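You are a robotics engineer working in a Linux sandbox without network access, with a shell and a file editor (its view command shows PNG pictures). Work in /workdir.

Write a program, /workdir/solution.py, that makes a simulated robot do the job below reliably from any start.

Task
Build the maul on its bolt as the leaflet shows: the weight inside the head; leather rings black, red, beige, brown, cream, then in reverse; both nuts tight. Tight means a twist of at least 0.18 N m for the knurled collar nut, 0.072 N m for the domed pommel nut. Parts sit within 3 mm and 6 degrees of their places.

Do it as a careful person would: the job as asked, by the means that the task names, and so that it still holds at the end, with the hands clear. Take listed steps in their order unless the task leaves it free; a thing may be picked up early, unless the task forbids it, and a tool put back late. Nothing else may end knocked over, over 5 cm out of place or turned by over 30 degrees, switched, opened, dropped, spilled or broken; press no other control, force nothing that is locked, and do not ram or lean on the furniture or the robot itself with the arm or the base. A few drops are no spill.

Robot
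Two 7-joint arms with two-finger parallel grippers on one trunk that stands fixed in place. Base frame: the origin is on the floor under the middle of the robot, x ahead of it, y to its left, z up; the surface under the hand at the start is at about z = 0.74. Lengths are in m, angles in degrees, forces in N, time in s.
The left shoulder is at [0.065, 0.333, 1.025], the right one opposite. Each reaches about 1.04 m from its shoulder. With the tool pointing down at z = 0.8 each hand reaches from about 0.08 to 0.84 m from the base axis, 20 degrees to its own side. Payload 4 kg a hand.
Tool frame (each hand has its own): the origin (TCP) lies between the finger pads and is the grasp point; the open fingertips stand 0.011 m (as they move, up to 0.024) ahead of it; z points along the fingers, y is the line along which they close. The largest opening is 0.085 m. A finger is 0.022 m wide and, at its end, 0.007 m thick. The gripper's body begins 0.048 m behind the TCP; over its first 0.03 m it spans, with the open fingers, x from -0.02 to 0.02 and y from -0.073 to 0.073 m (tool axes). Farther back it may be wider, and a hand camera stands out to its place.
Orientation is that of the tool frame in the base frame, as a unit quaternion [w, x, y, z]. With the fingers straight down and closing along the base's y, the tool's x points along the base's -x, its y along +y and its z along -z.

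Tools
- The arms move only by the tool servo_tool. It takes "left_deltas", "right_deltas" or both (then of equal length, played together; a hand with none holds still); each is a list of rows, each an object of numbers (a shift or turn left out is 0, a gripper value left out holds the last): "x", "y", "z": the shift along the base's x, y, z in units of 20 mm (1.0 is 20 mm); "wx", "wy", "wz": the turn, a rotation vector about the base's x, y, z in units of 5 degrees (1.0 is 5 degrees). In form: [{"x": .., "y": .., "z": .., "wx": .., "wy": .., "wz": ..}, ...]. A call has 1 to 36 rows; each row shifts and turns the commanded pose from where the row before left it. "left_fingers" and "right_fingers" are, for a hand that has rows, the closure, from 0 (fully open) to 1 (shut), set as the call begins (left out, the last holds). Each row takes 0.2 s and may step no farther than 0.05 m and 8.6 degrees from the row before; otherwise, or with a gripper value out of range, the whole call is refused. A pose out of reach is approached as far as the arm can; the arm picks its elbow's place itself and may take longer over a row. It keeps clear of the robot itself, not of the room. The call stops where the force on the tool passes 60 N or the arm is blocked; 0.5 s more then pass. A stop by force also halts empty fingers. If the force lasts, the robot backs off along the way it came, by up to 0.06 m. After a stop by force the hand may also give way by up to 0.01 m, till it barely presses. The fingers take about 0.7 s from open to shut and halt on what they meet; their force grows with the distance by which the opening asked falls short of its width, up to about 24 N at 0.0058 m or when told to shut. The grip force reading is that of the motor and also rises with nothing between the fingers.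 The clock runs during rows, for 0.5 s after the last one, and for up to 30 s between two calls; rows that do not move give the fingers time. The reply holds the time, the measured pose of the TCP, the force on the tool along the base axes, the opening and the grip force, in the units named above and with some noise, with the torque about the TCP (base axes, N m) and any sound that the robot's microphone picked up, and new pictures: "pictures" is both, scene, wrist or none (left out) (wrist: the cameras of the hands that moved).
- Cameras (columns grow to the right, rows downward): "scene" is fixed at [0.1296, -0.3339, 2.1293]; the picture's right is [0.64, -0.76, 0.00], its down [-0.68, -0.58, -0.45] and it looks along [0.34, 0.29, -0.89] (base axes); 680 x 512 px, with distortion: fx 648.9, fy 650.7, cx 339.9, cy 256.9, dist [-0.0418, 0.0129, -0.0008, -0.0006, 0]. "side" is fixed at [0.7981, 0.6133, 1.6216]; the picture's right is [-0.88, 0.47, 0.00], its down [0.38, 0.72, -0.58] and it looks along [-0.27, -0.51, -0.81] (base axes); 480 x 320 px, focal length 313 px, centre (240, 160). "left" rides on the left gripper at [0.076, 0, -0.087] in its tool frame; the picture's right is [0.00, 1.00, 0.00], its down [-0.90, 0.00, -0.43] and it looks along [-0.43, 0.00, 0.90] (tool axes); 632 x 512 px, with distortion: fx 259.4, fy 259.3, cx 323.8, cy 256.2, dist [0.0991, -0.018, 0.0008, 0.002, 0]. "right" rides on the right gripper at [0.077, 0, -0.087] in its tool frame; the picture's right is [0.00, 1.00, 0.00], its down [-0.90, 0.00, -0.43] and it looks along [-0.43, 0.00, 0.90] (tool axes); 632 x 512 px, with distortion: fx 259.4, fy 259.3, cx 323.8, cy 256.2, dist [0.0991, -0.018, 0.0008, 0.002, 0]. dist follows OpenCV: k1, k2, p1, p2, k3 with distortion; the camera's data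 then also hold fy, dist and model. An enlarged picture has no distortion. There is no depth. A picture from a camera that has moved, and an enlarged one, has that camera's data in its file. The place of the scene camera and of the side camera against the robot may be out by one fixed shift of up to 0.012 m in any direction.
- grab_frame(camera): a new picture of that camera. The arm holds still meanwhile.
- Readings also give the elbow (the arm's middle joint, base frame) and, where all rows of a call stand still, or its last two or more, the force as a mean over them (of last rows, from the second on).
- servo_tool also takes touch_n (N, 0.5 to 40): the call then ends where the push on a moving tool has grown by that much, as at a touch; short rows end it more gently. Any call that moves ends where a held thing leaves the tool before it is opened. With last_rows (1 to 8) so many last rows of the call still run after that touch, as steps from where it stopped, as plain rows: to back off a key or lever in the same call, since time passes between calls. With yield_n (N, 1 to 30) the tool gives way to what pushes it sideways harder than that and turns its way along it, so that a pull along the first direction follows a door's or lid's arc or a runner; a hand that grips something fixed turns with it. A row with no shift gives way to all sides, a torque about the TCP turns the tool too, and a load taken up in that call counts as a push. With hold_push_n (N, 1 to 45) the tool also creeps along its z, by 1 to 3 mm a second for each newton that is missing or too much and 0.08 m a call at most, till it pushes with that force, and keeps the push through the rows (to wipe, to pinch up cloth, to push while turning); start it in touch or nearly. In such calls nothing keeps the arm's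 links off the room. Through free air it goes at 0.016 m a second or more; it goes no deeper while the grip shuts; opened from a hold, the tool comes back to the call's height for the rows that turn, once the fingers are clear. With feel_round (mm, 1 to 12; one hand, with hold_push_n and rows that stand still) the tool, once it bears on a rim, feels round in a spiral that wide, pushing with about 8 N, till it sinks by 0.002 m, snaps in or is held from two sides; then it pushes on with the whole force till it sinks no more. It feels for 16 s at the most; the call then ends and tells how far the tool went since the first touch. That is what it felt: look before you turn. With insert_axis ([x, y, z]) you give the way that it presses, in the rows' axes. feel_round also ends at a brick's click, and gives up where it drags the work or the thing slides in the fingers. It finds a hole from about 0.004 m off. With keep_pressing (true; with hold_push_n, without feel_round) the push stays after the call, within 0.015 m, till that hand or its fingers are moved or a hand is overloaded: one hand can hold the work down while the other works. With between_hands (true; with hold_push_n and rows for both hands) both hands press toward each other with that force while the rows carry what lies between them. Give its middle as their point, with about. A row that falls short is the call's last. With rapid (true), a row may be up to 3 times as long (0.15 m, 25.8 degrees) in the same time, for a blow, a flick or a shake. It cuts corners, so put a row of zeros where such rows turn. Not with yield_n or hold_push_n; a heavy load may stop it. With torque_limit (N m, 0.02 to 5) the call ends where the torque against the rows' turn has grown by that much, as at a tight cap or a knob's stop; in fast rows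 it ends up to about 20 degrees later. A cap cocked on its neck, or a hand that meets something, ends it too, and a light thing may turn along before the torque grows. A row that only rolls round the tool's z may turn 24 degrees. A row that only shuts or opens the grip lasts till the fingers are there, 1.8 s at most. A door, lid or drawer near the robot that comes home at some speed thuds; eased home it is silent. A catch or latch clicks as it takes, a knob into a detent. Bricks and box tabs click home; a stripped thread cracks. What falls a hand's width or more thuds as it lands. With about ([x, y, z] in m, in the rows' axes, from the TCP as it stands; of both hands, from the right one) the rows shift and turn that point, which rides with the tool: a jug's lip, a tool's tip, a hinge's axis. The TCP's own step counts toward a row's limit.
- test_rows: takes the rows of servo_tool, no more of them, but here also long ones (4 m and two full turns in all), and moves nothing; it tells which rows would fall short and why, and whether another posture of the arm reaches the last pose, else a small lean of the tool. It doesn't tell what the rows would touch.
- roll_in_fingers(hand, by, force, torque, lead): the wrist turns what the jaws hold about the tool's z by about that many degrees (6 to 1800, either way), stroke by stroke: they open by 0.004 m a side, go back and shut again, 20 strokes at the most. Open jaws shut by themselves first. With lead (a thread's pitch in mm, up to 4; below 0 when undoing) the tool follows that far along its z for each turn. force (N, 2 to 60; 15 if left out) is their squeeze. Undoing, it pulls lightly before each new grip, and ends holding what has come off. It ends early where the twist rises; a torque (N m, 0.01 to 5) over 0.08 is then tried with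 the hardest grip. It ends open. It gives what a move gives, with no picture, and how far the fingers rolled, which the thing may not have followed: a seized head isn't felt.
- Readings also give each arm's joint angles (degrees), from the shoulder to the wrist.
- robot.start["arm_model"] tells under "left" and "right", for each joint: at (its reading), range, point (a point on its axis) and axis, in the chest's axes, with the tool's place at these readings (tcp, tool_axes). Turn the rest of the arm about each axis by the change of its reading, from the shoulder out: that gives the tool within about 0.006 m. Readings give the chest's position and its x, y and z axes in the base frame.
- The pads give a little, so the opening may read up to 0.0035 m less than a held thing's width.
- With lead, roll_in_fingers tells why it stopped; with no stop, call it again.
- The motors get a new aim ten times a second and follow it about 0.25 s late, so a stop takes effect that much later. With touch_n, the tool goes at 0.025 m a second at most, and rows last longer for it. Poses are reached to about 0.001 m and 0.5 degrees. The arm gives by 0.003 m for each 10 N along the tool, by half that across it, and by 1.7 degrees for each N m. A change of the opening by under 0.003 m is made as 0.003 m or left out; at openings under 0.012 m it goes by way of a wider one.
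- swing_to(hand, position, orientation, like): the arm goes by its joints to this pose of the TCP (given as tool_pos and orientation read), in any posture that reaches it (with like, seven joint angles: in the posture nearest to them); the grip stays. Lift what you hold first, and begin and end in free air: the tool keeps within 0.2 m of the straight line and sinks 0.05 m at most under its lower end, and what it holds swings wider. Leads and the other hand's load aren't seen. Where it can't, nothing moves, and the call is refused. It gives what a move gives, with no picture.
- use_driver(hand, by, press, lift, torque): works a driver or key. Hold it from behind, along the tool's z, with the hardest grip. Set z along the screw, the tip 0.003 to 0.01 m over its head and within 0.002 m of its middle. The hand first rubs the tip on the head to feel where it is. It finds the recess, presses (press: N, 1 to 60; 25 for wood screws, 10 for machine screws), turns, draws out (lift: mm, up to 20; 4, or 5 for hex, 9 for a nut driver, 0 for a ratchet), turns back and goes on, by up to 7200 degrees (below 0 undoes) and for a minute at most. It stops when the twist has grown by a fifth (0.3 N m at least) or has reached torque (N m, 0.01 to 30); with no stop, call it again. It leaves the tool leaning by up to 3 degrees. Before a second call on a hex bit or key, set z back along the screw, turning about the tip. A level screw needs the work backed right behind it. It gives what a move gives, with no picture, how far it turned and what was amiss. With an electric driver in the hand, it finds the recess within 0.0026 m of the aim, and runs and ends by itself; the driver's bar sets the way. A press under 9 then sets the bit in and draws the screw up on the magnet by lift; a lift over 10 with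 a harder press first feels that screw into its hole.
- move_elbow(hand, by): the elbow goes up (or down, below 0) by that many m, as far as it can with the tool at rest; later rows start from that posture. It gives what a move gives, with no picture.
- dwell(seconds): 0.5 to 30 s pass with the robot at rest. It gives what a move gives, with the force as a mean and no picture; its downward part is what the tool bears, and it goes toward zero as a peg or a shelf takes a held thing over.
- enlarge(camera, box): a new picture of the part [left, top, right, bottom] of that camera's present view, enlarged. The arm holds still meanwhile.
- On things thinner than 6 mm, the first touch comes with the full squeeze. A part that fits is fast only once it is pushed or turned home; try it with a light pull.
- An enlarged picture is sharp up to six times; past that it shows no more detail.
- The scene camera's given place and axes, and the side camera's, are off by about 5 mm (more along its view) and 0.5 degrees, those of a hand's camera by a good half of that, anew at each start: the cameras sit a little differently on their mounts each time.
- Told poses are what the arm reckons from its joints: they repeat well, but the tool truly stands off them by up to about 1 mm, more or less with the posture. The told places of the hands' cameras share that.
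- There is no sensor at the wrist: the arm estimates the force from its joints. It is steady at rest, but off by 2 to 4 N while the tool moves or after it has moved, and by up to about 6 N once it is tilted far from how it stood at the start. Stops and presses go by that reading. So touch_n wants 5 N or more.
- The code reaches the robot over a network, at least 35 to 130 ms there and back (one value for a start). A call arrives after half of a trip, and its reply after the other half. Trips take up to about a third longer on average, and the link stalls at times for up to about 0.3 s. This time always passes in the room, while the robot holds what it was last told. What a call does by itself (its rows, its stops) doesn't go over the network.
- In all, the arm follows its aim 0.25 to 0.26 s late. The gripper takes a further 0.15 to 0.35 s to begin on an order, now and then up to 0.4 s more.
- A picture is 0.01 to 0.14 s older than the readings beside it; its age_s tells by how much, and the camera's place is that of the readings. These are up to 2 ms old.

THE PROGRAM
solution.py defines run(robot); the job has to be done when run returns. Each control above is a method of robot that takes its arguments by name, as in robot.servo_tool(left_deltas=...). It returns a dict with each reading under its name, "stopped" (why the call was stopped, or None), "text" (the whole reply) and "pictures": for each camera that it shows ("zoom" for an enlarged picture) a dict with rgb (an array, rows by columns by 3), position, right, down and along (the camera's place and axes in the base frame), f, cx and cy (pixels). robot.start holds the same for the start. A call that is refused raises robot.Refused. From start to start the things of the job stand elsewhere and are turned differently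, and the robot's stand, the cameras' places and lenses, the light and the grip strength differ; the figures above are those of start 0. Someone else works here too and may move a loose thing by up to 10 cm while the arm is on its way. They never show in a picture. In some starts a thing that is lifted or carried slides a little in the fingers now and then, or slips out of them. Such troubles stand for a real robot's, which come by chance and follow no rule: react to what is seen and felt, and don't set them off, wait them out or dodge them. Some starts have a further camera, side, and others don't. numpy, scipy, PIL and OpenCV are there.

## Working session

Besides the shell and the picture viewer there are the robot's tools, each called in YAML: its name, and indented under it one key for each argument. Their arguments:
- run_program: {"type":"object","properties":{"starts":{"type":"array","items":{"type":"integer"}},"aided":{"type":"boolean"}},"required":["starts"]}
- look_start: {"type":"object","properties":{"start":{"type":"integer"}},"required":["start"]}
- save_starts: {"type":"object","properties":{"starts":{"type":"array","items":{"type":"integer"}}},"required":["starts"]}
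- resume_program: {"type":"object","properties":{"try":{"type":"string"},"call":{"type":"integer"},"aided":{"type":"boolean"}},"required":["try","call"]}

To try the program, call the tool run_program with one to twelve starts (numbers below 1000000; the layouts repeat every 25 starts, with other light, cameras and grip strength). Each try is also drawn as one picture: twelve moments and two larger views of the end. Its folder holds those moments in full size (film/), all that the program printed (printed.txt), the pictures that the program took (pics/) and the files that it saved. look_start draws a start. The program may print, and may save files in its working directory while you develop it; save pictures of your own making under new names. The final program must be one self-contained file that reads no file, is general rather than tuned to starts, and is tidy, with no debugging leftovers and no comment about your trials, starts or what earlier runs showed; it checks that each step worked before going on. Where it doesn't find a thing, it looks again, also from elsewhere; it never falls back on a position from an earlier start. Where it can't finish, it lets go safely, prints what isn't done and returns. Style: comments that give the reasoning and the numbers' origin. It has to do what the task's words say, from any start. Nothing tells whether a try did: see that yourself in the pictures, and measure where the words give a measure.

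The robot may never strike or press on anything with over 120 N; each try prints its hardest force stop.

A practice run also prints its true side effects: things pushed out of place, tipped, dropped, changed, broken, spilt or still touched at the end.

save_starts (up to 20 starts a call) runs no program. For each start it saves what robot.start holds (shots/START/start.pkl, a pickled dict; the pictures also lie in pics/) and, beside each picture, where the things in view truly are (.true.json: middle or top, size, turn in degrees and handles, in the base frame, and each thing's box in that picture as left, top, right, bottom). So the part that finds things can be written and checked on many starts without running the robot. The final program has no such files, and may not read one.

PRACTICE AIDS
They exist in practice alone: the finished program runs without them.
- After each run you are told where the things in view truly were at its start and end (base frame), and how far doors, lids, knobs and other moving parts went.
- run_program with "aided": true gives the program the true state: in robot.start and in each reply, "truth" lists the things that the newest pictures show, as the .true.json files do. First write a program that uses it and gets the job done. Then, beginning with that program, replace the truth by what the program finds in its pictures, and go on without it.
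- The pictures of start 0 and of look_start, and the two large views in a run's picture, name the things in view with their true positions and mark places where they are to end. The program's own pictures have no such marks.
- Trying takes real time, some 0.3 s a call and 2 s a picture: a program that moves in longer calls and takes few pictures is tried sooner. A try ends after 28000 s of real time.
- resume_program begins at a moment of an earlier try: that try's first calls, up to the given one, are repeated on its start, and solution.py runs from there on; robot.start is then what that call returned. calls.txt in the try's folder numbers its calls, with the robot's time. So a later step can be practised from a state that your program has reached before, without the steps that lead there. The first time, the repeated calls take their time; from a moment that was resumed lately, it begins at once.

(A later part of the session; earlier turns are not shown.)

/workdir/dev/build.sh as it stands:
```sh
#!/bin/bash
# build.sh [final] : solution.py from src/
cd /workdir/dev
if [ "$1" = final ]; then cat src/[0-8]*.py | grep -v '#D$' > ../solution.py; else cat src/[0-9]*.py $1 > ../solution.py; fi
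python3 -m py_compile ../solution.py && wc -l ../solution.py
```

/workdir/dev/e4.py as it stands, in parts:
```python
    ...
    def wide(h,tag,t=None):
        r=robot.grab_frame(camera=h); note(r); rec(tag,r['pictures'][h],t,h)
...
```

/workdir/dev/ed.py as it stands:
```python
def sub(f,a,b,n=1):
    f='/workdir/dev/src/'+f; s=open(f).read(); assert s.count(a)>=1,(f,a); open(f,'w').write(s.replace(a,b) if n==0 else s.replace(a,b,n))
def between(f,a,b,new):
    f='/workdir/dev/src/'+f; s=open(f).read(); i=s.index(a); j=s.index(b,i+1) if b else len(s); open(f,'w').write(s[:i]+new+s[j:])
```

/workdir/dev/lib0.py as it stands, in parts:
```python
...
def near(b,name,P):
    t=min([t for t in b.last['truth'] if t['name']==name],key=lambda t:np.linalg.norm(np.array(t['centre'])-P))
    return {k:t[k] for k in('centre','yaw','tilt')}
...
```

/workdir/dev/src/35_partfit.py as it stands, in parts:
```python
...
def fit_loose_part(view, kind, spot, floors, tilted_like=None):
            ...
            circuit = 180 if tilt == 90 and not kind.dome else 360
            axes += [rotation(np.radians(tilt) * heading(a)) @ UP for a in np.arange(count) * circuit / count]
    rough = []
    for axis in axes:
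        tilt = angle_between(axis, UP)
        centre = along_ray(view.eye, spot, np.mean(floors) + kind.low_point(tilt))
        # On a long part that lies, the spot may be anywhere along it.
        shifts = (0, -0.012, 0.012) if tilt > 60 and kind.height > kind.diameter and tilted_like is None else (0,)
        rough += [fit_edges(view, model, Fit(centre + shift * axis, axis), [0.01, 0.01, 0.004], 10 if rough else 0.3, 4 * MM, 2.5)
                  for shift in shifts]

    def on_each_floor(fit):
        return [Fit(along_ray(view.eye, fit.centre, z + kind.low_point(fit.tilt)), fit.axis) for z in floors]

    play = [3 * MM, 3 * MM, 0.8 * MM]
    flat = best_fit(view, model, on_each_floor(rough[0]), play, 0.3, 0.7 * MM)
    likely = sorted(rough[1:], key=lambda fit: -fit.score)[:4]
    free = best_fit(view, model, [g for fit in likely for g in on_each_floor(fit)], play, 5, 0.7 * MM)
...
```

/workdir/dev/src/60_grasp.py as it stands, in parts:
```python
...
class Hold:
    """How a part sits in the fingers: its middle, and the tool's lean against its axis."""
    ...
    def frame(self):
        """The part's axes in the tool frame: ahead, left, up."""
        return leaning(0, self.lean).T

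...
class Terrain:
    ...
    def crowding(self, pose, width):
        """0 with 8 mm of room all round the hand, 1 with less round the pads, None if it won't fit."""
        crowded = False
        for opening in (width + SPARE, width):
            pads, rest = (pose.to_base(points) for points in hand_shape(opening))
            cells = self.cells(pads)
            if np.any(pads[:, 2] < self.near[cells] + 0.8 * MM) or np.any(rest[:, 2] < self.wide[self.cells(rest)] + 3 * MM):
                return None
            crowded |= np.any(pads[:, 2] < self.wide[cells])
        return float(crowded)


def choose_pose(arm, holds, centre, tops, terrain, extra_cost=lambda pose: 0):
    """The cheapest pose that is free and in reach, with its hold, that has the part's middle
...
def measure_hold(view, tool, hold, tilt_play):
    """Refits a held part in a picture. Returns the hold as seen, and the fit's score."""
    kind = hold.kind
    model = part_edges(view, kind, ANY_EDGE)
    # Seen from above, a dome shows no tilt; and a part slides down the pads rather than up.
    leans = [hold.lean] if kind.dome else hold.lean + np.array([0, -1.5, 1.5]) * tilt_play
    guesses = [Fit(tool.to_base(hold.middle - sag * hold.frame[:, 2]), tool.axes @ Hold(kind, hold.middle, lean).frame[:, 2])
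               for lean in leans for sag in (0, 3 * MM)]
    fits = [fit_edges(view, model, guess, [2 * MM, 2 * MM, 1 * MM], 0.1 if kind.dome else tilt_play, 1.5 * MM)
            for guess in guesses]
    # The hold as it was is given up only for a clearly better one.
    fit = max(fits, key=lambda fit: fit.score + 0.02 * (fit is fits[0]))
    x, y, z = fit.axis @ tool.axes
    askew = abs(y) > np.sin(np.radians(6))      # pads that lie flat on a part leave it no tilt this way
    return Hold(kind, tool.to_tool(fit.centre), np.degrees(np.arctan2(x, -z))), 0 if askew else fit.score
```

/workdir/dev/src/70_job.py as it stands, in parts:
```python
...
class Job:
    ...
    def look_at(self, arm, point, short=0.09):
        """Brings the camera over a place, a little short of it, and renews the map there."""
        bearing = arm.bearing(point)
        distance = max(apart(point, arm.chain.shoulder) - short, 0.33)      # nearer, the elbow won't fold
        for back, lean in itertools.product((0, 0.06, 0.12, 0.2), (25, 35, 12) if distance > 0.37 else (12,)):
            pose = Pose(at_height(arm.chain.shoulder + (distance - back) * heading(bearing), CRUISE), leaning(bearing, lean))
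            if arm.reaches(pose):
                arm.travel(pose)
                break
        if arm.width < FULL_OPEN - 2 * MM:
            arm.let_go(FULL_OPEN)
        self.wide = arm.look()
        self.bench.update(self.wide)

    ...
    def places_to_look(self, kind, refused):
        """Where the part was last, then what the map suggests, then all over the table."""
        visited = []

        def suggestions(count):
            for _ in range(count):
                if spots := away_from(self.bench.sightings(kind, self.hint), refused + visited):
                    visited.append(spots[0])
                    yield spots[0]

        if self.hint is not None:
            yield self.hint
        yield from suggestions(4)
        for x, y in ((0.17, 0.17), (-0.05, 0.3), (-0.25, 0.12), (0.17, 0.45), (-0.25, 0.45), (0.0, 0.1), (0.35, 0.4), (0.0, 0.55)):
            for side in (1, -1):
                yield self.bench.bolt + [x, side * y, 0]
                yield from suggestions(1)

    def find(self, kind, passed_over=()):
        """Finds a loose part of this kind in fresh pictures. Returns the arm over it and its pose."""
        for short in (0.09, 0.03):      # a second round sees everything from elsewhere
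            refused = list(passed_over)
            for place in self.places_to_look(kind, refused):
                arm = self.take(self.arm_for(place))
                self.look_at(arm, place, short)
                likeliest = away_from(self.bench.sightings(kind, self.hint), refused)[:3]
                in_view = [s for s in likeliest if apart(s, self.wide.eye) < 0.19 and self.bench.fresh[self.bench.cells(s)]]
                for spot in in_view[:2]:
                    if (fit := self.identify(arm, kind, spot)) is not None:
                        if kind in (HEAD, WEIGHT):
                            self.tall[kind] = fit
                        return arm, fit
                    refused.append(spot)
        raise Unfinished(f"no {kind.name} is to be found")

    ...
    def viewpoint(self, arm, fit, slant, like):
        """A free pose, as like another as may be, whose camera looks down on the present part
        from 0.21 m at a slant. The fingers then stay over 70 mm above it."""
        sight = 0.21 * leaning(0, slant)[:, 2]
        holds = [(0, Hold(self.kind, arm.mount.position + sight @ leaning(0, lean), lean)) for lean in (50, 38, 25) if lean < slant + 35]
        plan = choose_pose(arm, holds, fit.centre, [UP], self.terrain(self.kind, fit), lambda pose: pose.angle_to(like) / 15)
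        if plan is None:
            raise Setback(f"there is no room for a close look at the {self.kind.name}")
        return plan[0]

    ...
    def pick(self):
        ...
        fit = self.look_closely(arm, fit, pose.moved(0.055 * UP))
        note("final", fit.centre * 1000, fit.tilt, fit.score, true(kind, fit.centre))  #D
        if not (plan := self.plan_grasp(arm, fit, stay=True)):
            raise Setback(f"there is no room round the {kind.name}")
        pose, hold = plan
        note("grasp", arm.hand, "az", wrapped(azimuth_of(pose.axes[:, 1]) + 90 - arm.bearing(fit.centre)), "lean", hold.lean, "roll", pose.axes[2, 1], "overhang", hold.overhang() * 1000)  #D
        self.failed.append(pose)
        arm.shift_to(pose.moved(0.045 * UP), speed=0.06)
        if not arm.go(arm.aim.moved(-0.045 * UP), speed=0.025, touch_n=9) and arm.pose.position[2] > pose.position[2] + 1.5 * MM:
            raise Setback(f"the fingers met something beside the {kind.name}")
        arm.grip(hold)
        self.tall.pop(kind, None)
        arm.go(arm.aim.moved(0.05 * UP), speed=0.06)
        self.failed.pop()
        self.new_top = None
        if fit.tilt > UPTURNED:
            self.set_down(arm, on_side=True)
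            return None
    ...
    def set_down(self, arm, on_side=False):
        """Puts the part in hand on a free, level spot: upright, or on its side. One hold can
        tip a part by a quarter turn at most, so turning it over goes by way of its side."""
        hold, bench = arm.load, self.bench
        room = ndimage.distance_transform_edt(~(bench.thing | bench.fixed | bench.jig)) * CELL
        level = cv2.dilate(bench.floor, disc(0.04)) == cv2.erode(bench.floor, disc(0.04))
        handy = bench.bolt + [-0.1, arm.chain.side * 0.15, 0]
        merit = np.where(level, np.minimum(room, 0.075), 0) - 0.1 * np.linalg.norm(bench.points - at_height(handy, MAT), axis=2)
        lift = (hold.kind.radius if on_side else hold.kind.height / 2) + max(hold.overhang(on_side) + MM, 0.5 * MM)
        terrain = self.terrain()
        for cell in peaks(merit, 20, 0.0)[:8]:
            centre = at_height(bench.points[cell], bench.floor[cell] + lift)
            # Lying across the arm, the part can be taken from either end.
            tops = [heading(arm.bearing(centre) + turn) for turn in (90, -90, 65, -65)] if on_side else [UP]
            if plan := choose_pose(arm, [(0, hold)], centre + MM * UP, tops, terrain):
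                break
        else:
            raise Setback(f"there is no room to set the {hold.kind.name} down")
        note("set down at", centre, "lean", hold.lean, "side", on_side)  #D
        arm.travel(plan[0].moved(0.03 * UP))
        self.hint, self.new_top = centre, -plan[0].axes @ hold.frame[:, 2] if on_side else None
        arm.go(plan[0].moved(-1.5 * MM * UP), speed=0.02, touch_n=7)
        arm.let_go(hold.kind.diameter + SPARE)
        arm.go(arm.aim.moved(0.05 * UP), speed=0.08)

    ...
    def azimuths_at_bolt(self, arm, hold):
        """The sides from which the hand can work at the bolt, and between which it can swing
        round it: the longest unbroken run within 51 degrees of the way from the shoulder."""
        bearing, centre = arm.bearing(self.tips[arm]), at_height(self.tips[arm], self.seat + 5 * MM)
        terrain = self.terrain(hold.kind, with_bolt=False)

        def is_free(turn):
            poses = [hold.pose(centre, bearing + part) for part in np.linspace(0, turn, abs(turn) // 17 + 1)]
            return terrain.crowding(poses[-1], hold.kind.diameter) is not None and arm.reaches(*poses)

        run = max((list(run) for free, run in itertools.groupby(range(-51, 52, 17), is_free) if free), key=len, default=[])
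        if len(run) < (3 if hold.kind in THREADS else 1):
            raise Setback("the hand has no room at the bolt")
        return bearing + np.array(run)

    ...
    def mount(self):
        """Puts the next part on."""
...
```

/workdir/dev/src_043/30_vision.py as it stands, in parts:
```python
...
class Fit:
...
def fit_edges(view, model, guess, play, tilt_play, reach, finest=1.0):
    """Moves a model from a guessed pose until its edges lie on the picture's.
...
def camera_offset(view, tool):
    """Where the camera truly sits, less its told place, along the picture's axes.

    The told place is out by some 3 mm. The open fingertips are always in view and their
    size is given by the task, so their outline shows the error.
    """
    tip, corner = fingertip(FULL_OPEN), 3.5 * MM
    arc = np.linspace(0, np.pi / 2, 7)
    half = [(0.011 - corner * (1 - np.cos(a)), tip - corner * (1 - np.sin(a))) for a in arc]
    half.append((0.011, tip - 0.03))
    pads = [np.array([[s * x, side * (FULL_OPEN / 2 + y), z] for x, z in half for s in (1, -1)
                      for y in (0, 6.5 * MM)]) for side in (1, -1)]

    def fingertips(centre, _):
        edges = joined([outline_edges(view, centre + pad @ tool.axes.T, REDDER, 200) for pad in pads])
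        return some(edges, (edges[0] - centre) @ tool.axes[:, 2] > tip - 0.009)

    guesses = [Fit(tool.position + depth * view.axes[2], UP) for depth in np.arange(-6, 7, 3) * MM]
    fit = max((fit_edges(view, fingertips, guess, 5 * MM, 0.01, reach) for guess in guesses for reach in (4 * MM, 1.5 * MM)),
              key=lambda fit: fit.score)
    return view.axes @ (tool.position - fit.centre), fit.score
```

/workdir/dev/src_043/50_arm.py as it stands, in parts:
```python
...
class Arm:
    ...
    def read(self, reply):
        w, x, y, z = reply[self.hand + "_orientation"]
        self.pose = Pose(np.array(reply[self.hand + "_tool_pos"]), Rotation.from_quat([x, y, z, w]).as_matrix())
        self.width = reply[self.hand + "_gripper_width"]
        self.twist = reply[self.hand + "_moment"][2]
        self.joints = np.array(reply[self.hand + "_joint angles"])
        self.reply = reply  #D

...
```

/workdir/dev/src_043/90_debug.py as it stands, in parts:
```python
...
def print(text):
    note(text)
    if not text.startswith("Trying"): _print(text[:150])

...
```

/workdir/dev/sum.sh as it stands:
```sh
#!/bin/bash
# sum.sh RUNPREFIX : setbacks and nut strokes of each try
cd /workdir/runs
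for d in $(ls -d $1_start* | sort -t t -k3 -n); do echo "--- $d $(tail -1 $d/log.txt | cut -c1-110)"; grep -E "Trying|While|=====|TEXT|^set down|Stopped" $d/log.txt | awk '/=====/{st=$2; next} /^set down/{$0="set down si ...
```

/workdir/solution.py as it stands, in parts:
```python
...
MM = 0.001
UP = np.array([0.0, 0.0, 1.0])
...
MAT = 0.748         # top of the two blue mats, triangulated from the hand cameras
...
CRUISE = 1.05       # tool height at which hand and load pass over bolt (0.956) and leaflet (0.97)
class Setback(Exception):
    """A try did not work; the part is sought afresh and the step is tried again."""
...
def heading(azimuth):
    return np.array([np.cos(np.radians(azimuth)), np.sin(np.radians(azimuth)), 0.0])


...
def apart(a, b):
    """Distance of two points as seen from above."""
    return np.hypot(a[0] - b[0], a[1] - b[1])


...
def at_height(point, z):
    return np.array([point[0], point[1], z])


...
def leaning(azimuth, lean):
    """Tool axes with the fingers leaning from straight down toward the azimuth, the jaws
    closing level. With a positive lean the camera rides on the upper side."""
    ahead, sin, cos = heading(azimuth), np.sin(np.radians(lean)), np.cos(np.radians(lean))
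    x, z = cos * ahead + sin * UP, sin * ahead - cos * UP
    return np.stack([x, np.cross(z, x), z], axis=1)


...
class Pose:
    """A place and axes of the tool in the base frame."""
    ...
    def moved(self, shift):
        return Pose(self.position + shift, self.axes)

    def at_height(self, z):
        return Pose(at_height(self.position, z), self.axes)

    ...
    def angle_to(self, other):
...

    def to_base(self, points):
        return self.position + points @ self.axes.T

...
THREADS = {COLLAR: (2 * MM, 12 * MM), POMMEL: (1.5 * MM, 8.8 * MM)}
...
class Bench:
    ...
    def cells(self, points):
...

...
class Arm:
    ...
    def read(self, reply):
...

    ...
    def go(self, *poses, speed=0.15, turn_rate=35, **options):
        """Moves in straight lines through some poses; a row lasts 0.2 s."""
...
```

```bash
cd /workdir/dev; python3 - <<'E'
from ed import *
sub("30_vision.py", """    fit = max((fit_edges(view, fingertips, guess, 5 * MM, 0.01, reach) for guess in guesses for reach in (4 * MM, 1.5 * MM)),
              key=lambda fit: fit.score)""", """    fit = max((fit_edges(view, fingertips, guess, 5 * MM, 0.01, reach)
               for guess in guesses for reach in (4 * MM, 1.5 * MM)), key=lambda fit: fit.score)""")
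sub("35_partfit.py", """        rough += [fit_edges(view, model, Fit(centre + shift * axis, axis), [0.01, 0.01, 0.004], 10 if rough else 0.3, 4 * MM, 2.5)
                  for shift in shifts]""", """        tilt_play = 10 if rough else 0.3        # the first guess is the flat one, and stays flat
        rough += [fit_edges(view, model, Fit(centre + shift * axis, axis), [0.01, 0.01, 0.004], tilt_play, 4 * MM, 2.5)
                  for shift in shifts]""")
sub("60_grasp.py", """            if np.any(pads[:, 2] < self.near[cells] + 0.8 * MM) or np.any(rest[:, 2] < self.wide[self.cells(rest)] + 3 * MM):
                return None""", """            if np.any(pads[:, 2] < self.near[cells] + 0.8 * MM):
                return None
            if np.any(rest[:, 2] < self.wide[self.cells(rest)] + 3 * MM):
                return None""")
sub("60_grasp.py", """    guesses = [Fit(tool.to_base(hold.middle - sag * hold.frame[:, 2]), tool.axes @ Hold(kind, hold.middle, lean).frame[:, 2])
""", """    guesses = [Fit(tool.to_base(hold.middle - sag * hold.frame[:, 2]), tool.axes @ leaning(0, lean)[2])
""")
sub("70_job.py", """            pose = Pose(at_height(arm.chain.shoulder + (distance - back) * heading(bearing), CRUISE), leaning(bearing, lean))
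""", """            place = arm.chain.shoulder + (distance - back) * heading(bearing)
            pose = Pose(at_height(place, CRUISE), leaning(bearing, lean))
""")
sub("70_job.py", """        for x, y in ((0.17, 0.17), (-0.05, 0.3), (-0.25, 0.12), (0.17, 0.45), (-0.25, 0.45), (0.0, 0.1), (0.35, 0.4), (0.0, 0.55)):
""", """        # A look covers some 0.19 m all round; these places, counted from the bolt, cover the table.
        for x, y in ((0.17, 0.17), (-0.05, 0.3), (-0.25, 0.12), (0.17, 0.45),
                     (-0.25, 0.45), (0.0, 0.1), (0.35, 0.4), (0.0, 0.55)):
""")
sub("70_job.py", """                in_view = [s for s in likeliest if apart(s, self.wide.eye) < 0.19 and self.bench.fresh[self.bench.cells(s)]]
""", """                in_view = [spot for spot in likeliest
                           if apart(spot, self.wide.eye) < 0.19 and self.bench.fresh[self.bench.cells(spot)]]
""")
sub("70_job.py", """        holds = [(0, Hold(self.kind, arm.mount.position + sight @ leaning(0, lean), lean)) for lean in (50, 38, 25) if lean < slant + 35]
        plan = choose_pose(arm, holds, fit.centre, [UP], self.terrain(self.kind, fit), lambda pose: pose.angle_to(like) / 15)
""", """        holds = [(0, Hold(self.kind, arm.mount.position + sight @ leaning(0, lean), lean))
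                 for lean in (50, 38, 25) if lean < slant + 35]
        terrain = self.terrain(self.kind, fit)
        plan = choose_pose(arm, holds, fit.centre, [UP], terrain, lambda pose: pose.angle_to(like) / 15)
""")
sub("70_job.py", """        if not arm.go(arm.aim.moved(-0.045 * UP), speed=0.025, touch_n=9) and arm.pose.position[2] > pose.position[2] + 1.5 * MM:
""", """        free = arm.go(arm.aim.moved(-0.045 * UP), speed=0.025, touch_n=9)
        if not free and arm.pose.position[2] > pose.position[2] + 1.5 * MM:
""")
sub("70_job.py", """        handy = bench.bolt + [-0.1, arm.chain.side * 0.15, 0]
        merit = np.where(level, np.minimum(room, 0.075), 0) - 0.1 * np.linalg.norm(bench.points - at_height(handy, MAT), axis=2)
""", """        handy = at_height(bench.bolt + [-0.1, arm.chain.side * 0.15, 0], MAT)
        merit = np.where(level, np.minimum(room, 0.075), 0) - 0.1 * np.linalg.norm(bench.points - handy, axis=2)
""")
sub("70_job.py", """        run = max((list(run) for free, run in itertools.groupby(range(-51, 52, 17), is_free) if free), key=len, default=[])
        if len(run) < (3 if hold.kind in THREADS else 1):
            raise Setback("the hand has no room at the bolt")
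        return bearing + np.array(run)""", """        spans = [list(turns) for free, turns in itertools.groupby(range(-51, 52, 17), is_free) if free]
        span = max(spans, key=len, default=[])
        if len(span) < (3 if hold.kind in THREADS else 1):
            raise Setback("the hand has no room at the bolt")
        return bearing + np.array(span)""")
sub("70_job.py", "the longest unbroken run within", "the widest unbroken span within")
E
./build.sh final; awk 'length>120 {print NR": "length}' ../solution.py; python3 - <<'E'
import ast,re,collections
src=open('/workdir/solution.py').read()
t=ast.parse(src)
names=[n.name for n in ast.walk(t) if isinstance(n,(ast.FunctionDef,ast.ClassDef))]
names+=[x.id for n in t.body if isinstance(n,ast.Assign) for g in n.targets for x in ast.walk(g) if isinstance(x,ast.Name)]
names+=[a.asname or a.name for n in t.body if isinstance(n,(ast.Import,ast.ImportFrom)) for a in n.names]
print("unused:",[n for n in names if len(re.findall(r'\b'+n+r'\b',src))<2])
st=collections.Counter(); ld=collections.Counter()
for n in ast.walk(t):
    if isinstance(n,ast.Attribute): (st if isinstance(n.ctx,ast.Store) else ld)[n.attr]+=1
print("attrs never read:",[a for a in st if not ld[a]])
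for f in ast.walk(t):
    if isinstance(f,ast.FunctionDef):
        s={x.id for x in ast.walk(f) if isinstance(x,ast.Name) and isinstance(x.ctx,ast.Store)}|{a.arg for a in f.args.args}
        l={x.id for x in ast.walk(f) if isinstance(x,ast.Name) and isinstance(x.ctx,ast.Load)}
        u=s-l-{'_','self','cls'}
        if u: print(f.name,u)
E
grep -n -E "note\(|true\(|keep_truth|checkpoint|truth" ../solution.py
```

```text
1691 ../solution.py
unused: []
attrs never read: ['twist']
model {'axis'}
```

```bash
cd /workdir/dev; python3 - <<'E'
from ed import *
sub("50_arm.py", """        self.twist = reply[self.hand + "_moment"][2]
""", "")
E
grep -n "twist" src/*.py | grep -v "#" ; ./build.sh
```

```text
src/50_arm.py:43:        """Joint angles for a pose with the elbow up and the limbs least twisted, or None."""
src/70_job.py:490:        Returns the angle turned, and whether the twist stopped it."""
1768 ../solution.py
```

run_program:
  starts: [59,60,69,70,74,53,55,62,64,68]

```text
start 59: the program ran to its end; ended at 1528 s after 919 calls; force stops 0; side effects: none; picture: runs/044_start59/film.png
truly, at the start (base frame, m): brass head plate middle [0.625, 0.375, 0.759], turned -90.0 degrees; nylon head middle [0.746, 0.365, 0.774], turned 17.0 degrees; brass head plate middle [0.715, 0.295, 0.759], turned -90.0 degrees; steel weight middle [0.642, 0.187, 0.774], turned -85.0 degrees; black leather ring middle [0.5, -0.2, 0.753], turned 105.0 degrees; red leather ring middle [0.47, 0.307, 0.745], turned 24.0 degrees; beige leather ring middle [0.702, -0.328, 0.753], turned -7.0 degrees; brown leather ring middle [0.723, 0.162, 0.75], turned 158.0 degrees; cream leather ring middle [0.65, -0.203, 0.753], turned 92.0 degrees; cream leather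 ring middle [0.418, 0.18, 0.745], turned -170.0 degrees; brown leather ring middle [0.551, -0.314, 0.753], turned -107.0 degrees; beige leather ring middle [0.561, -0.157, 0.753], turned 146.0 degrees; red leather ring middle [0.446, -0.269, 0.745], turned -38.0 degrees; black leather ring middle [0.559, 0.411, 0.753], turned 83.0 degrees; butt washer middle [0.625, -0.315, 0.758], turned -90.0 degrees; knurled collar nut middle [0.617, 0.235, 0.754], turned -73.0 degrees
truly, at the end (base frame, m): brass head plate middle [0.625, 0.031, 0.825], turned -128.0 degrees; nylon head middle [0.625, 0.031, 0.796], turned -18.0 degrees; brass head plate middle [0.625, 0.03, 0.767], turned -117.0 degrees; steel weight middle [0.625, 0.031, 0.796], turned -101.0 degrees; black leather ring middle [0.625, 0.03, 0.934], turned 34.0 degrees; red leather ring middle [0.625, 0.03, 0.855], turned 18.0 degrees; beige leather ring middle [0.625, 0.03, 0.865], turned 12.0 degrees; brown leather ring middle [0.625, 0.03, 0.905], turned 169.0 degrees; cream leather ring middle [0.624, 0.03, 0.895], turned 93.0 degrees; cream leather ring middle [0.625, 0.03, 0.885], turned 108.0 degrees; brown leather ring middle [0.625, 0.03, 0.875], turned -150.0 degrees; beige leather ring middle [0.625, 0.03, 0.915], turned 138.0 degrees; red leather ring middle [0.625, 0.03, 0.925], turned -98.0 degrees; black leather ring middle [0.625, 0.03, 0.845], turned 42.0 degrees; butt washer middle [0.625, 0.03, 0.942], turned -88.0 degrees; knurled collar nut middle [0.625, 0.03, 0.834], turned -100.0 degrees
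The maul is built and both nuts are tight.

start 60: the program ran to its end; ended at 1583 s after 913 calls; force stops 0; side effects: none; picture: runs/044_start60/film.png
truly, at the start (base frame, m): brass head plate middle [0.625, 0.275, 0.759], turned -90.0 degrees; nylon head middle [0.725, 0.302, 0.774], turned 6.0 degrees; brass head plate middle [0.715, 0.195, 0.759], turned -90.0 degrees; steel weight middle [0.66, 0.174, 0.774], turned 5.0 degrees; black leather ring middle [0.421, -0.3, 0.745], turned 135.0 degrees; red leather ring middle [0.405, 0.067, 0.745], turned 124.0 degrees; beige leather ring middle [0.769, -0.375, 0.75], turned 122.0 degrees; brown leather ring middle [0.733, 0.101, 0.753], turned 55.0 degrees; cream leather ring middle [0.726, -0.269, 0.753], turned -124.0 degrees; cream leather ring middle [0.558, 0.299, 0.753], turned -38.0 degrees; brown leather ring middle [0.511, -0.467, 0.751], turned 178.0 degrees; beige leather ring middle [0.597, -0.271, 0.753], turned 141.0 degrees; red leather ring middle [0.445, -0.415, 0.745], turned -111.0 degrees; black leather ring middle [0.48, 0.254, 0.75], turned 81.0 degrees; butt washer middle [0.625, -0.415, 0.758], turned -90.0 degrees; knurled collar nut middle [0.588, 0.195, 0.754], turned -34.0 degrees
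truly, at the end (base frame, m): brass head plate middle [0.625, -0.071, 0.767], turned -120.0 degrees; nylon head middle [0.624, -0.071, 0.796], turned -29.0 degrees; brass head plate middle [0.625, -0.071, 0.825], turned -116.0 degrees; steel weight middle [0.625, -0.071, 0.796], turned -17.0 degrees; black leather ring middle [0.625, -0.071, 0.845], turned 75.0 degrees; red leather ring middle [0.625, -0.07, 0.924], turned 168.0 degrees; beige leather ring middle [0.625, -0.07, 0.865], turned 154.0 degrees; brown leather ring middle [0.625, -0.07, 0.875], turned 45.0 degrees; cream leather ring middle [0.625, -0.07, 0.885], turned -119.0 degrees; cream leather ring middle [0.625, -0.07, 0.895], turned -81.0 degrees; brown leather ring middle [0.625, -0.07, 0.905], turned -110.0 degrees; beige leather ring middle [0.625, -0.07, 0.914], turned 146.0 degrees; red leather ring middle [0.625, -0.07, 0.855], turned -134.0 degrees; black leather ring middle [0.625, -0.07, 0.934], turned 159.0 degrees; butt washer middle [0.625, -0.07, 0.942], turned -78.0 degrees; knurled collar nut middle [0.625, -0.07, 0.834], turned -72.0 degrees
The maul is built and both nuts are tight.

start 69: the program ran to its end; ended at 1487 s after 903 calls; force stops 0; side effects: none; picture: runs/044_start69/film.png
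truly, at the start (base frame, m): brass head plate middle [0.635, 0.274, 0.759], turned -90.0 degrees; nylon head middle [0.775, 0.306, 0.772], turned 4.0 degrees; brass head plate middle [0.725, 0.194, 0.759], turned -90.0 degrees; steel weight middle [0.588, 0.12, 0.774], turned 110.0 degrees; black leather ring middle [0.501, -0.466, 0.751], turned 136.0 degrees; red leather ring middle [0.404, 0.246, 0.745], turned -76.0 degrees; beige leather ring middle [0.727, -0.212, 0.753], turned 53.0 degrees; brown leather ring middle [0.651, 0.098, 0.753], turned -68.0 degrees; cream leather ring middle [0.654, -0.307, 0.753], turned 52.0 degrees; cream leather ring middle [0.5, 0.323, 0.751], turned -125.0 degrees; brown leather ring middle [0.39, -0.24, 0.745], turned 164.0 degrees; beige leather ring middle [0.767, -0.456, 0.75], turned -80.0 degrees; red leather ring middle [0.491, -0.259, 0.753], turned 170.0 degrees; black leather ring middle [0.522, 0.25, 0.753], turned 96.0 degrees; butt washer middle [0.625, -0.415, 0.758], turned -90.0 degrees; knurled collar nut middle [0.636, 0.178, 0.754], turned 32.0 degrees
truly, at the end (base frame, m): brass head plate middle [0.625, -0.07, 0.767], turned -120.0 degrees; nylon head middle [0.625, -0.069, 0.796], turned -52.0 degrees; brass head plate middle [0.625, -0.07, 0.825], turned -110.0 degrees; steel weight middle [0.625, -0.069, 0.796], turned 96.0 degrees; black leather ring middle [0.625, -0.07, 0.934], turned -141.0 degrees; red leather ring middle [0.625, -0.07, 0.855], turned -177.0 degrees; beige leather ring middle [0.625, -0.07, 0.915], turned 57.0 degrees; brown leather ring middle [0.625, -0.07, 0.875], turned -89.0 degrees; cream leather ring middle [0.625, -0.07, 0.885], turned 64.0 degrees; cream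 leather ring middle [0.625, -0.07, 0.895], turned 112.0 degrees; brown leather ring middle [0.625, -0.07, 0.905], turned 87.0 degrees; beige leather ring middle [0.625, -0.07, 0.865], turned -61.0 degrees; red leather ring middle [0.625, -0.07, 0.925], turned 127.0 degrees; black leather ring middle [0.625, -0.07, 0.845], turned 73.0 degrees; butt washer middle [0.625, -0.07, 0.942], turned -72.0 degrees; knurled collar nut middle [0.625, -0.07, 0.834], turned 1.0 degrees
The maul is built and both nuts are tight.

start 70: the program ran to its end; ended at 1592 s after 939 calls; force stops 0; side effects: none; picture: runs/044_start70/film.png
truly, at the start (base frame, m): brass head plate middle [0.632, 0.208, 0.759], turned -92.0 degrees; nylon head middle [0.743, 0.26, 0.772], turned -62.0 degrees; brass head plate middle [0.72, 0.126, 0.759], turned -92.0 degrees; steel weight middle [0.697, 0.041, 0.774], turned -170.0 degrees; black leather ring middle [0.378, -0.332, 0.745], turned -14.0 degrees; red leather ring middle [0.391, 0.241, 0.745], turned -81.0 degrees; beige leather ring middle [0.685, -0.276, 0.753], turned -19.0 degrees; brown leather ring middle [0.605, 0.066, 0.753], turned 42.0 degrees; cream leather ring middle [0.596, -0.404, 0.753], turned 157.0 degrees; cream leather ring middle [0.421, 0.045, 0.745], turned 56.0 degrees; brown leather ring middle [0.35, -0.446, 0.745], turned 17.0 degrees; beige leather ring middle [0.68, -0.411, 0.753], turned 147.0 degrees; red leather ring middle [0.524, -0.291, 0.753], turned -31.0 degrees; black leather ring middle [0.527, 0.019, 0.753], turned 5.0 degrees; butt washer middle [0.625, -0.465, 0.758], turned -90.0 degrees; knurled collar nut middle [0.568, 0.195, 0.754], turned 141.0 degrees
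truly, at the end (base frame, m): brass head plate middle [0.625, -0.12, 0.767], turned -122.0 degrees; nylon head middle [0.625, -0.119, 0.796], turned 134.0 degrees; brass head plate middle [0.625, -0.12, 0.825], turned -120.0 degrees; steel weight middle [0.625, -0.12, 0.796], turned 173.0 degrees; black leather ring middle [0.625, -0.12, 0.845], turned -81.0 degrees; red leather ring middle [0.625, -0.12, 0.855], turned 174.0 degrees; beige leather ring middle [0.625, -0.12, 0.915], turned -26.0 degrees; brown leather ring middle [0.625, -0.12, 0.875], turned 29.0 degrees; cream leather ring middle [0.625, -0.12, 0.885], turned 168.0 degrees; cream leather ring middle [0.625, -0.12, 0.895], turned 113.0 degrees; brown leather ring middle [0.625, -0.12, 0.905], turned 112.0 degrees; beige leather ring middle [0.625, -0.12, 0.865], turned 146.0 degrees; red leather ring middle [0.625, -0.12, 0.925], turned -97.0 degrees; black leather ring middle [0.625, -0.12, 0.934], turned -28.0 degrees; butt washer middle [0.625, -0.12, 0.942], turned -95.0 degrees; knurled collar nut middle [0.625, -0.12, 0.834], turned 111.0 degrees
The maul is built and both nuts are tight.

start 74: the program ran to its end; ended at 1619 s after 908 calls; force stops 0; side effects: none; picture: runs/044_start74/film.png
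truly, at the start (base frame, m): brass head plate middle [0.625, 0.225, 0.759], turned -90.0 degrees; nylon head middle [0.771, 0.221, 0.772], turned 133.0 degrees; brass head plate middle [0.715, 0.145, 0.759], turned -90.0 degrees; steel weight middle [0.739, 0.058, 0.774], turned 122.0 degrees; black leather ring middle [0.55, -0.502, 0.753], turned 118.0 degrees; red leather ring middle [0.319, 0.215, 0.745], turned -4.0 degrees; beige leather ring middle [0.769, -0.437, 0.75], turned -51.0 degrees; brown leather ring middle [0.664, 0.027, 0.753], turned -34.0 degrees; cream leather ring middle [0.658, -0.31, 0.753], turned -53.0 degrees; cream leather ring middle [0.393, 0.04, 0.745], turned 136.0 degrees; brown leather ring middle [0.418, -0.33, 0.745], turned 56.0 degrees; beige leather ring middle [0.604, -0.393, 0.753], turned -92.0 degrees; red leather ring middle [0.364, -0.42, 0.745], turned -35.0 degrees; black leather ring middle [0.546, 0.24, 0.753], turned 101.0 degrees; butt washer middle [0.625, -0.465, 0.758], turned -90.0 degrees; knurled collar nut middle [0.631, 0.117, 0.754], turned 173.0 degrees
truly, at the end (base frame, m): brass head plate middle [0.625, -0.121, 0.767], turned -122.0 degrees; nylon head middle [0.624, -0.122, 0.796], turned 93.0 degrees; brass head plate middle [0.625, -0.121, 0.825], turned -118.0 degrees; steel weight middle [0.625, -0.121, 0.796], turned 102.0 degrees; black leather ring middle [0.625, -0.121, 0.934], turned 124.0 degrees; red leather ring middle [0.625, -0.121, 0.925], turned -146.0 degrees; beige leather ring middle [0.625, -0.121, 0.915], turned -29.0 degrees; brown leather ring middle [0.625, -0.121, 0.875], turned -65.0 degrees; cream leather ring middle [0.625, -0.121, 0.885], turned -52.0 degrees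; cream leather ring middle [0.625, -0.121, 0.895], turned 176.0 degrees; brown leather ring middle [0.625, -0.121, 0.905], turned -21.0 degrees; beige leather ring middle [0.625, -0.121, 0.865], turned -71.0 degrees; red leather ring middle [0.625, -0.121, 0.855], turned -81.0 degrees; black leather ring middle [0.625, -0.121, 0.845], turned 63.0 degrees; butt washer middle [0.625, -0.121, 0.942], turned -78.0 degrees; knurled collar nut middle [0.625, -0.121, 0.834], turned 147.0 degrees
The maul is built and both nuts are tight.

start 53: the program ran to its end; ended at 1495 s after 894 calls; force stops 0; side effects: none; picture: runs/044_start53/film.png
truly, at the start (base frame, m): brass head plate middle [0.627, 0.222, 0.759], turned -89.0 degrees; nylon head middle [0.741, 0.243, 0.774], turned -122.0 degrees; brass head plate middle [0.718, 0.144, 0.759], turned -89.0 degrees; steel weight middle [0.634, -0.03, 0.755], turned -178.0 degrees; black leather ring middle [0.419, -0.351, 0.745], turned 161.0 degrees; red leather ring middle [0.449, 0.141, 0.745], turned 63.0 degrees; beige leather ring middle [0.707, -0.368, 0.753], turned -10.0 degrees; brown leather ring middle [0.571, 0.084, 0.753], turned -2.0 degrees; cream leather ring middle [0.616, -0.377, 0.753], turned -144.0 degrees; cream leather ring middle [0.527, 0.206, 0.753], turned 27.0 degrees; brown leather ring middle [0.56, -0.499, 0.753], turned 140.0 degrees; beige leather ring middle [0.586, -0.291, 0.753], turned -55.0 degrees; red leather ring middle [0.494, -0.513, 0.751], turned -86.0 degrees; black leather ring middle [0.426, 0.027, 0.745], turned 129.0 degrees; butt washer middle [0.625, -0.465, 0.758], turned -90.0 degrees; knurled collar nut middle [0.615, 0.158, 0.754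], turned 90.0 degrees
truly, at the end (base frame, m): brass head plate middle [0.625, -0.12, 0.767], turned -178.0 degrees; nylon head middle [0.626, -0.12, 0.796], turned -156.0 degrees; brass head plate middle [0.625, -0.119, 0.825], turned -115.0 degrees; steel weight middle [0.626, -0.12, 0.796], turned 87.0 degrees; black leather ring middle [0.626, -0.12, 0.934], turned -114.0 degrees; red leather ring middle [0.625, -0.12, 0.855], turned -13.0 degrees; beige leather ring middle [0.626, -0.12, 0.865], turned 6.0 degrees; brown leather ring middle [0.625, -0.12, 0.875], turned 7.0 degrees; cream leather ring middle [0.626, -0.12, 0.895], turned -126.0 degrees; cream leather ring middle [0.625, -0.12, 0.885], turned -3.0 degrees; brown leather ring middle [0.625, -0.12, 0.905], turned -174.0 degrees; beige leather ring middle [0.625, -0.12, 0.915], turned -50.0 degrees; red leather ring middle [0.625, -0.12, 0.924], turned 9.0 degrees; black leather ring middle [0.626, -0.12, 0.845], turned 126.0 degrees; butt washer middle [0.626, -0.12, 0.942], turned -82.0 degrees; knurled collar nut middle [0.625, -0.12, 0.834], turned 56.0 degrees
The maul is built and both nuts are tight.

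start 55: the program ran to its end; ended at 1502 s after 904 calls; force stops 0; side effects: none; picture: runs/044_start55/film.png
truly, at the start (base frame, m): brass head plate middle [0.675, 0.225, 0.759], turned -90.0 degrees; nylon head middle [0.776, 0.035, 0.774], turned 95.0 degrees; brass head plate middle [0.765, 0.145, 0.759], turned -90.0 degrees; steel weight middle [0.696, -0.01, 0.755], turned 179.0 degrees; black leather ring middle [0.554, -0.466, 0.753], turned 169.0 degrees; red leather ring middle [0.445, 0.035, 0.745], turned -38.0 degrees; beige leather ring middle [0.785, -0.253, 0.751], turned 78.0 degrees; brown leather ring middle [0.797, 0.217, 0.753], turned -130.0 degrees; cream leather ring middle [0.742, -0.33, 0.753], turned -80.0 degrees; cream leather ring middle [0.489, 0.094, 0.745], turned -21.0 degrees; brown leather ring middle [0.543, -0.275, 0.753], turned -54.0 degrees; beige leather ring middle [0.667, -0.363, 0.753], turned -86.0 degrees; red leather ring middle [0.415, -0.355, 0.745], turned 7.0 degrees; black leather ring middle [0.421, 0.161, 0.745], turned 49.0 degrees; butt washer middle [0.675, -0.465, 0.758], turned -90.0 degrees; knurled collar nut middle [0.703, 0.112, 0.754], turned 29.0 degrees
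truly, at the end (base frame, m): brass head plate middle [0.675, -0.12, 0.767], turned -120.0 degrees; nylon head middle [0.675, -0.12, 0.796], turned 78.0 degrees; brass head plate middle [0.675, -0.12, 0.825], turned -117.0 degrees; steel weight middle [0.675, -0.12, 0.796], turned 4.0 degrees; black leather ring middle [0.675, -0.12, 0.845], turned -159.0 degrees; red leather ring middle [0.675, -0.12, 0.925], turned 12.0 degrees; beige leather ring middle [0.675, -0.12, 0.915], turned 34.0 degrees; brown leather ring middle [0.675, -0.12, 0.905], turned -169.0 degrees; cream leather ring middle [0.675, -0.12, 0.895], turned -77.0 degrees; cream leather ring middle [0.675, -0.12, 0.885], turned -38.0 degrees; brown leather ring middle [0.675, -0.12, 0.875], turned -111.0 degrees; beige leather ring middle [0.675, -0.12, 0.865], turned -78.0 degrees; red leather ring middle [0.675, -0.12, 0.855], turned -54.0 degrees; black leather ring middle [0.675, -0.12, 0.934], turned 82.0 degrees; butt washer middle [0.675, -0.12, 0.942], turned -85.0 degrees; knurled collar nut middle [0.675, -0.12, 0.834], turned -25.0 degrees
The maul is built and both nuts are tight.

start 62: the program ran to its end; ended at 1633 s after 944 calls; force stops 0; side effects: none; picture: runs/044_start62/film.png
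truly, at the start (base frame, m): brass head plate middle [0.625, 0.325, 0.759], turned -90.0 degrees; nylon head middle [0.752, 0.377, 0.771], turned -2.0 degrees; brass head plate middle [0.715, 0.245, 0.759], turned -90.0 degrees; steel weight middle [0.708, 0.087, 0.755], turned 179.0 degrees; black leather ring middle [0.384, -0.277, 0.745], turned 93.0 degrees; red leather ring middle [0.522, 0.307, 0.753], turned -133.0 degrees; beige leather ring middle [0.703, -0.182, 0.753], turned 157.0 degrees; brown leather ring middle [0.638, 0.138, 0.753], turned 134.0 degrees; cream leather ring middle [0.648, -0.171, 0.753], turned 0.0 degrees; cream leather ring middle [0.449, 0.243, 0.745], turned -84.0 degrees; brown leather ring middle [0.479, -0.165, 0.75], turned 51.0 degrees; beige leather ring middle [0.567, -0.351, 0.753], turned -154.0 degrees; red leather ring middle [0.486, -0.244, 0.752], turned 67.0 degrees; black leather ring middle [0.493, 0.164, 0.753], turned 99.0 degrees; butt washer middle [0.625, -0.365, 0.758], turned -90.0 degrees; knurled collar nut middle [0.626, 0.266, 0.754], turned -116.0 degrees
truly, at the end (base frame, m): brass head plate middle [0.625, -0.021, 0.825], turned 156.0 degrees; nylon head middle [0.624, -0.021, 0.796], turned -87.0 degrees; brass head plate middle [0.625, -0.021, 0.767], turned -115.0 degrees; steel weight middle [0.625, -0.021, 0.796], turned 29.0 degrees; black leather ring middle [0.625, -0.02, 0.845], turned -176.0 degrees; red leather ring middle [0.625, -0.021, 0.855], turned -166.0 degrees; beige leather ring middle [0.625, -0.021, 0.915], turned 165.0 degrees; brown leather ring middle [0.625, -0.021, 0.905], turned 109.0 degrees; cream leather ring middle [0.625, -0.021, 0.885], turned 9.0 degrees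; cream leather ring middle [0.625, -0.021, 0.895], turned -174.0 degrees; brown leather ring middle [0.624, -0.021, 0.875], turned -63.0 degrees; beige leather ring middle [0.625, -0.021, 0.865], turned -70.0 degrees; red leather ring middle [0.625, -0.021, 0.925], turned 109.0 degrees; black leather ring middle [0.625, -0.021, 0.934], turned 3.0 degrees; butt washer middle [0.625, -0.021, 0.942], turned -70.0 degrees; knurled collar nut middle [0.625, -0.02, 0.834], turned -168.0 degrees
The maul is built and both nuts are tight.

start 64: the program ran to its end; ended at 1689 s after 1031 calls; force stops 0; side effects: none; picture: runs/044_start64/film.png
truly, at the start (base frame, m): brass head plate middle [0.675, 0.175, 0.759], turned -90.0 degrees; nylon head middle [0.765, 0.175, 0.774], turned -90.0 degrees; brass head plate middle [0.765, 0.095, 0.759], turned -90.0 degrees; steel weight middle [0.792, -0.018, 0.774], turned 92.0 degrees; black leather ring middle [0.423, -0.49, 0.745], turned 160.0 degrees; red leather ring middle [0.445, -0.012, 0.745], turned -141.0 degrees; beige leather ring middle [0.744, -0.443, 0.753], turned 165.0 degrees; brown leather ring middle [0.636, 0.003, 0.753], turned -15.0 degrees; cream leather ring middle [0.705, -0.311, 0.753], turned -143.0 degrees; cream leather ring middle [0.56, -0.014, 0.753], turned -143.0 degrees; brown leather ring middle [0.486, -0.316, 0.745], turned -82.0 degrees; beige leather ring middle [0.668, -0.379, 0.753], turned -89.0 degrees; red leather ring middle [0.566, -0.437, 0.753], turned 3.0 degrees; black leather ring middle [0.508, 0.071, 0.745], turned 52.0 degrees; butt washer middle [0.675, -0.515, 0.758], turned -90.0 degrees; knurled collar nut middle [0.706, 0.007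, 0.754], turned -31.0 degrees
truly, at the end (base frame, m): brass head plate middle [0.675, -0.17, 0.767], turned -118.0 degrees; nylon head middle [0.674, -0.17, 0.796], turned -119.0 degrees; brass head plate middle [0.675, -0.17, 0.825], turned -113.0 degrees; steel weight middle [0.674, -0.17, 0.796], turned 112.0 degrees; red leather ring middle [0.675, -0.171, 0.855], turned -78.0 degrees; beige leather ring middle [0.675, -0.17, 0.915], turned -176.0 degrees; brown leather ring middle [0.675, -0.17, 0.905], turned -31.0 degrees; cream leather ring middle [0.675, -0.17, 0.895], turned -135.0 degrees; cream leather ring middle [0.675, -0.17, 0.885], turned -132.0 degrees; beige leather ring middle [0.675, -0.17, 0.865], turned -74.0 degrees; red leather ring middle [0.675, -0.17, 0.925], turned 29.0 degrees; black leather ring middle [0.675, -0.17, 0.935], turned 43.0 degrees; butt washer middle [0.675, -0.17, 0.942], turned -72.0 degrees; knurled collar nut middle [0.675, -0.17, 0.834], turned -50.0 degrees; domed pommel nut middle [1.031, -0.625, 0.749], turned -77.0 degrees; maul handle board middle [0.675, -0.435, 0.748], turned -90.0 degrees
Stopped: the pommel nut lies where no hand gets at it. Not done: pommel nut.

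start 68: the program ran to its end; ended at 1727 s after 985 calls; force stops 0; side effects: none; picture: runs/044_start68/film.png
truly, at the start (base frame, m): brass head plate middle [0.625, 0.434, 0.759], turned -87.0 degrees; nylon head middle [0.771, 0.44, 0.772], turned 10.0 degrees; brass head plate middle [0.719, 0.358, 0.759], turned -87.0 degrees; steel weight middle [0.627, 0.186, 0.755], turned -177.0 degrees; black leather ring middle [0.485, -0.19, 0.751], turned -62.0 degrees; red leather ring middle [0.441, 0.393, 0.745], turned 16.0 degrees; beige leather ring middle [0.765, -0.28, 0.751], turned -116.0 degrees; brown leather ring middle [0.633, 0.318, 0.753], turned -102.0 degrees; cream leather ring middle [0.732, -0.218, 0.753], turned 159.0 degrees; cream leather ring middle [0.55, 0.48, 0.751], turned -172.0 degrees; brown leather ring middle [0.375, -0.068, 0.745], turned 94.0 degrees; beige leather ring middle [0.614, -0.055, 0.751], turned 101.0 degrees; red leather ring middle [0.516, -0.132, 0.753], turned -68.0 degrees; black leather ring middle [0.441, 0.211, 0.745], turned -41.0 degrees; butt washer middle [0.625, -0.265, 0.758], turned -90.0 degrees; knurled collar nut middle [0.703, 0.241, 0.754], turned -127.0 degrees
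truly, at the end (base frame, m): 
Stopped: the nylon head would not go on. Not done: nylon head, brass plate, collar nut, black ring, red ring, beige ring, brown ring, cream ring, crea
```

```bash
cd /workdir; dev/sum.sh 044 | grep -v "set down side False" | cut -c1-200; awk '/===== 16 /{p=1} p' runs/044_start64/log.txt | cut -c1-170 | head -30
```

```text
--- 044_start53 The maul is built and both nuts are tight.
| 2158/28 2161/2 2168/7 2170/1 2172/2 2174/1 | | 2061/16 2110/18 2113/2 2120/7 2122/1 2124/2 2129/5 
--- 044_start55 The maul is built and both nuts are tight.
| 2073/19 2164/1 2195/0 2197/2 2201/3 2216/15 | | 2116/16 2119/2 2134/14 2142/8 2145/3 2147/1 
--- 044_start59 The maul is built and both nuts are tight.
| 2192/7 2205/13 2213/7 2220/6 | | 1928/7 1934/5 1967/3 2055/27 2102/17 2103/1 2136/3 2179/13 
--- 044_start60 The maul is built and both nuts are tight.
| 2150/19 2167/17 2168/0 2171/2 2172/1 2174/1 2177/2 2183/5 | | 2078/8 2138/0 2139/1 2149/10 2150/0 2152/1 
--- 044_start62 The maul is built and both nuts are tight.
| 2147/17 2162/14 2165/3 2167/1 2171/4 2174/3 2181/6 | | 1950/30 1954/3 1970/15 1989/19 1994/5 2077/23 2094/16 2099/4 2102/2 2122/19 
--- 044_start64 Stopped: the pommel nut lies where no hand gets at it. Not done: pommel nut.
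   1x 1: the bolt's tip was not where it had been.
   1x 1: the steel weight slipped out of the fingers.
   1x 11: there is no room round the brown ring.
   1x 11: TEXT heard: thud
   1x 11: the brown ring slipped out of the fingers.
   1x 13: the fingers shut to 0.0 mm on the red ring.
   1x 16: TEXT heard: thud
   1x 16: the pommel nut slipped out of the fingers.
   1x 16: Stopped: the pommel nut lies where no hand gets at it. Not done: pommel nut.
| 2064/12 2113/18 2140/27 2164/23 2176/12 2181/5 2183/1 2186/3 | | 
--- 044_start68 Stopped: the nylon head would not go on. Not done: nylon head, brass plate, collar nut, black ring, red ring, 
   1x 0: the bolt's tip was not where it had been.
   15x 2: the bolt's tip was not where it had been.
   3x 2: TEXT heard: thud
   4x 2: the nylon head slipped out of the fingers.
   1x 2: the nylon head is no longer where it was.
   1x 2: Stopped: the nylon head would not go on. Not done: nylon head, brass plate, collar nut, black ring, red ring, beige ring,

--- 044_start69 The maul is built and both nuts are tight.
   1x 5: the fingers shut to 0.0 mm on the black ring.
| 2048/8 2112/3 2168/25 2174/5 2175/1 2177/1 2183/5 | | 2093/20 2095/2 2109/13 2114/5 2117/2 2119/2 2125/5 
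--- 044_start70 The maul is built and both nuts are tight.
   1x 2: the fingers met something beside the nylon head.
| 2076/10 2158/22 2164/5 2165/1 2198/3 2229/1 | | 2050/9 2111/2 2217/17 2221/3 2242/20 2244/2 
--- 044_start74 The maul is built and both nuts are tight.
| 2050/9 2069/18 2090/20 2096/5 2155/29 2160/5 2176/15 2178/1 2182/4 | | 1933/11 2066/13 2110/13 2114/3 2114/0 2122/7 2150/27 2165/15 
===== 16 pommel nut 1227.2 1259.4
checkpoint 16 step t 1259.4
identify pommel nut [742.8 -563.5 754.6] 24.4 0.77  colour [-16.0 39.1 -67.4]
closer [742.0 -564.9 755.0] 25.6 0.637 
closer [741.5 -563.8 754.1] 22.9 0.536 
  foot 742.2 740.0
final [741.4 -563.8 754.0] 23.0 0.568 
grasp right az -33.4 lean 38 roll -0.338 overhang -3.5
in hand [1.7 0.0 1.9] 38.0 0.677 w 0.0307 
set down at [0.580 -0.346 0.757] lean 38.0 side False
right STOP stopped in row 5 (right hand): the held thing left the tool; the commanded pose is now the measured one [0.734 -0.566 0.961] [2.2 0.7 -1.2]
TEXT heard: thud
Trying again: the pommel nut slipped out of the fingers.
identify pommel nut [667.2 179.4 763.7] 87.6 0.281  colour [14.6 33.4 -8.9]
identify pommel nut [758.9 97.7 765.0] 45.2 0.252  colour [15.0 35.6 -12.2]
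identify pommel nut [675.4 -504.4 764.1] 84.7 0.224  colour [-9.2 15.6 12.2]
identify pommel nut [1032.3 -622.4 749.1] 178.4 0.616  colour [5.7 40.1 -62.5]
identify pommel nut [683.3 -514.3 763.4] 95.0 0.23  colour [-10.3 18.5 13.2]
identify pommel nut [672.6 179.5 763.4] 93.3 0.299  colour [14.3 33.6 -8.7]
identify pommel nut [758.8 102.1 765.1] 74.9 0.25  colour [15.4 35.6 -12.5]
identify pommel nut [678.2 -521.1 763.3] 99.4 0.265  colour [-7.6 16.9 14.5]
identify pommel nut [671.8 173.6 764.8] 77.5 0.245  colour [15.5 34.5 -8.5]
identify pommel nut [761.2 101.1 765.2] 72.4 0.239  colour [14.9 35.6 -10.5]
Stopped: the pommel nut lies where no hand gets at it. Not done: pommel nut.
```

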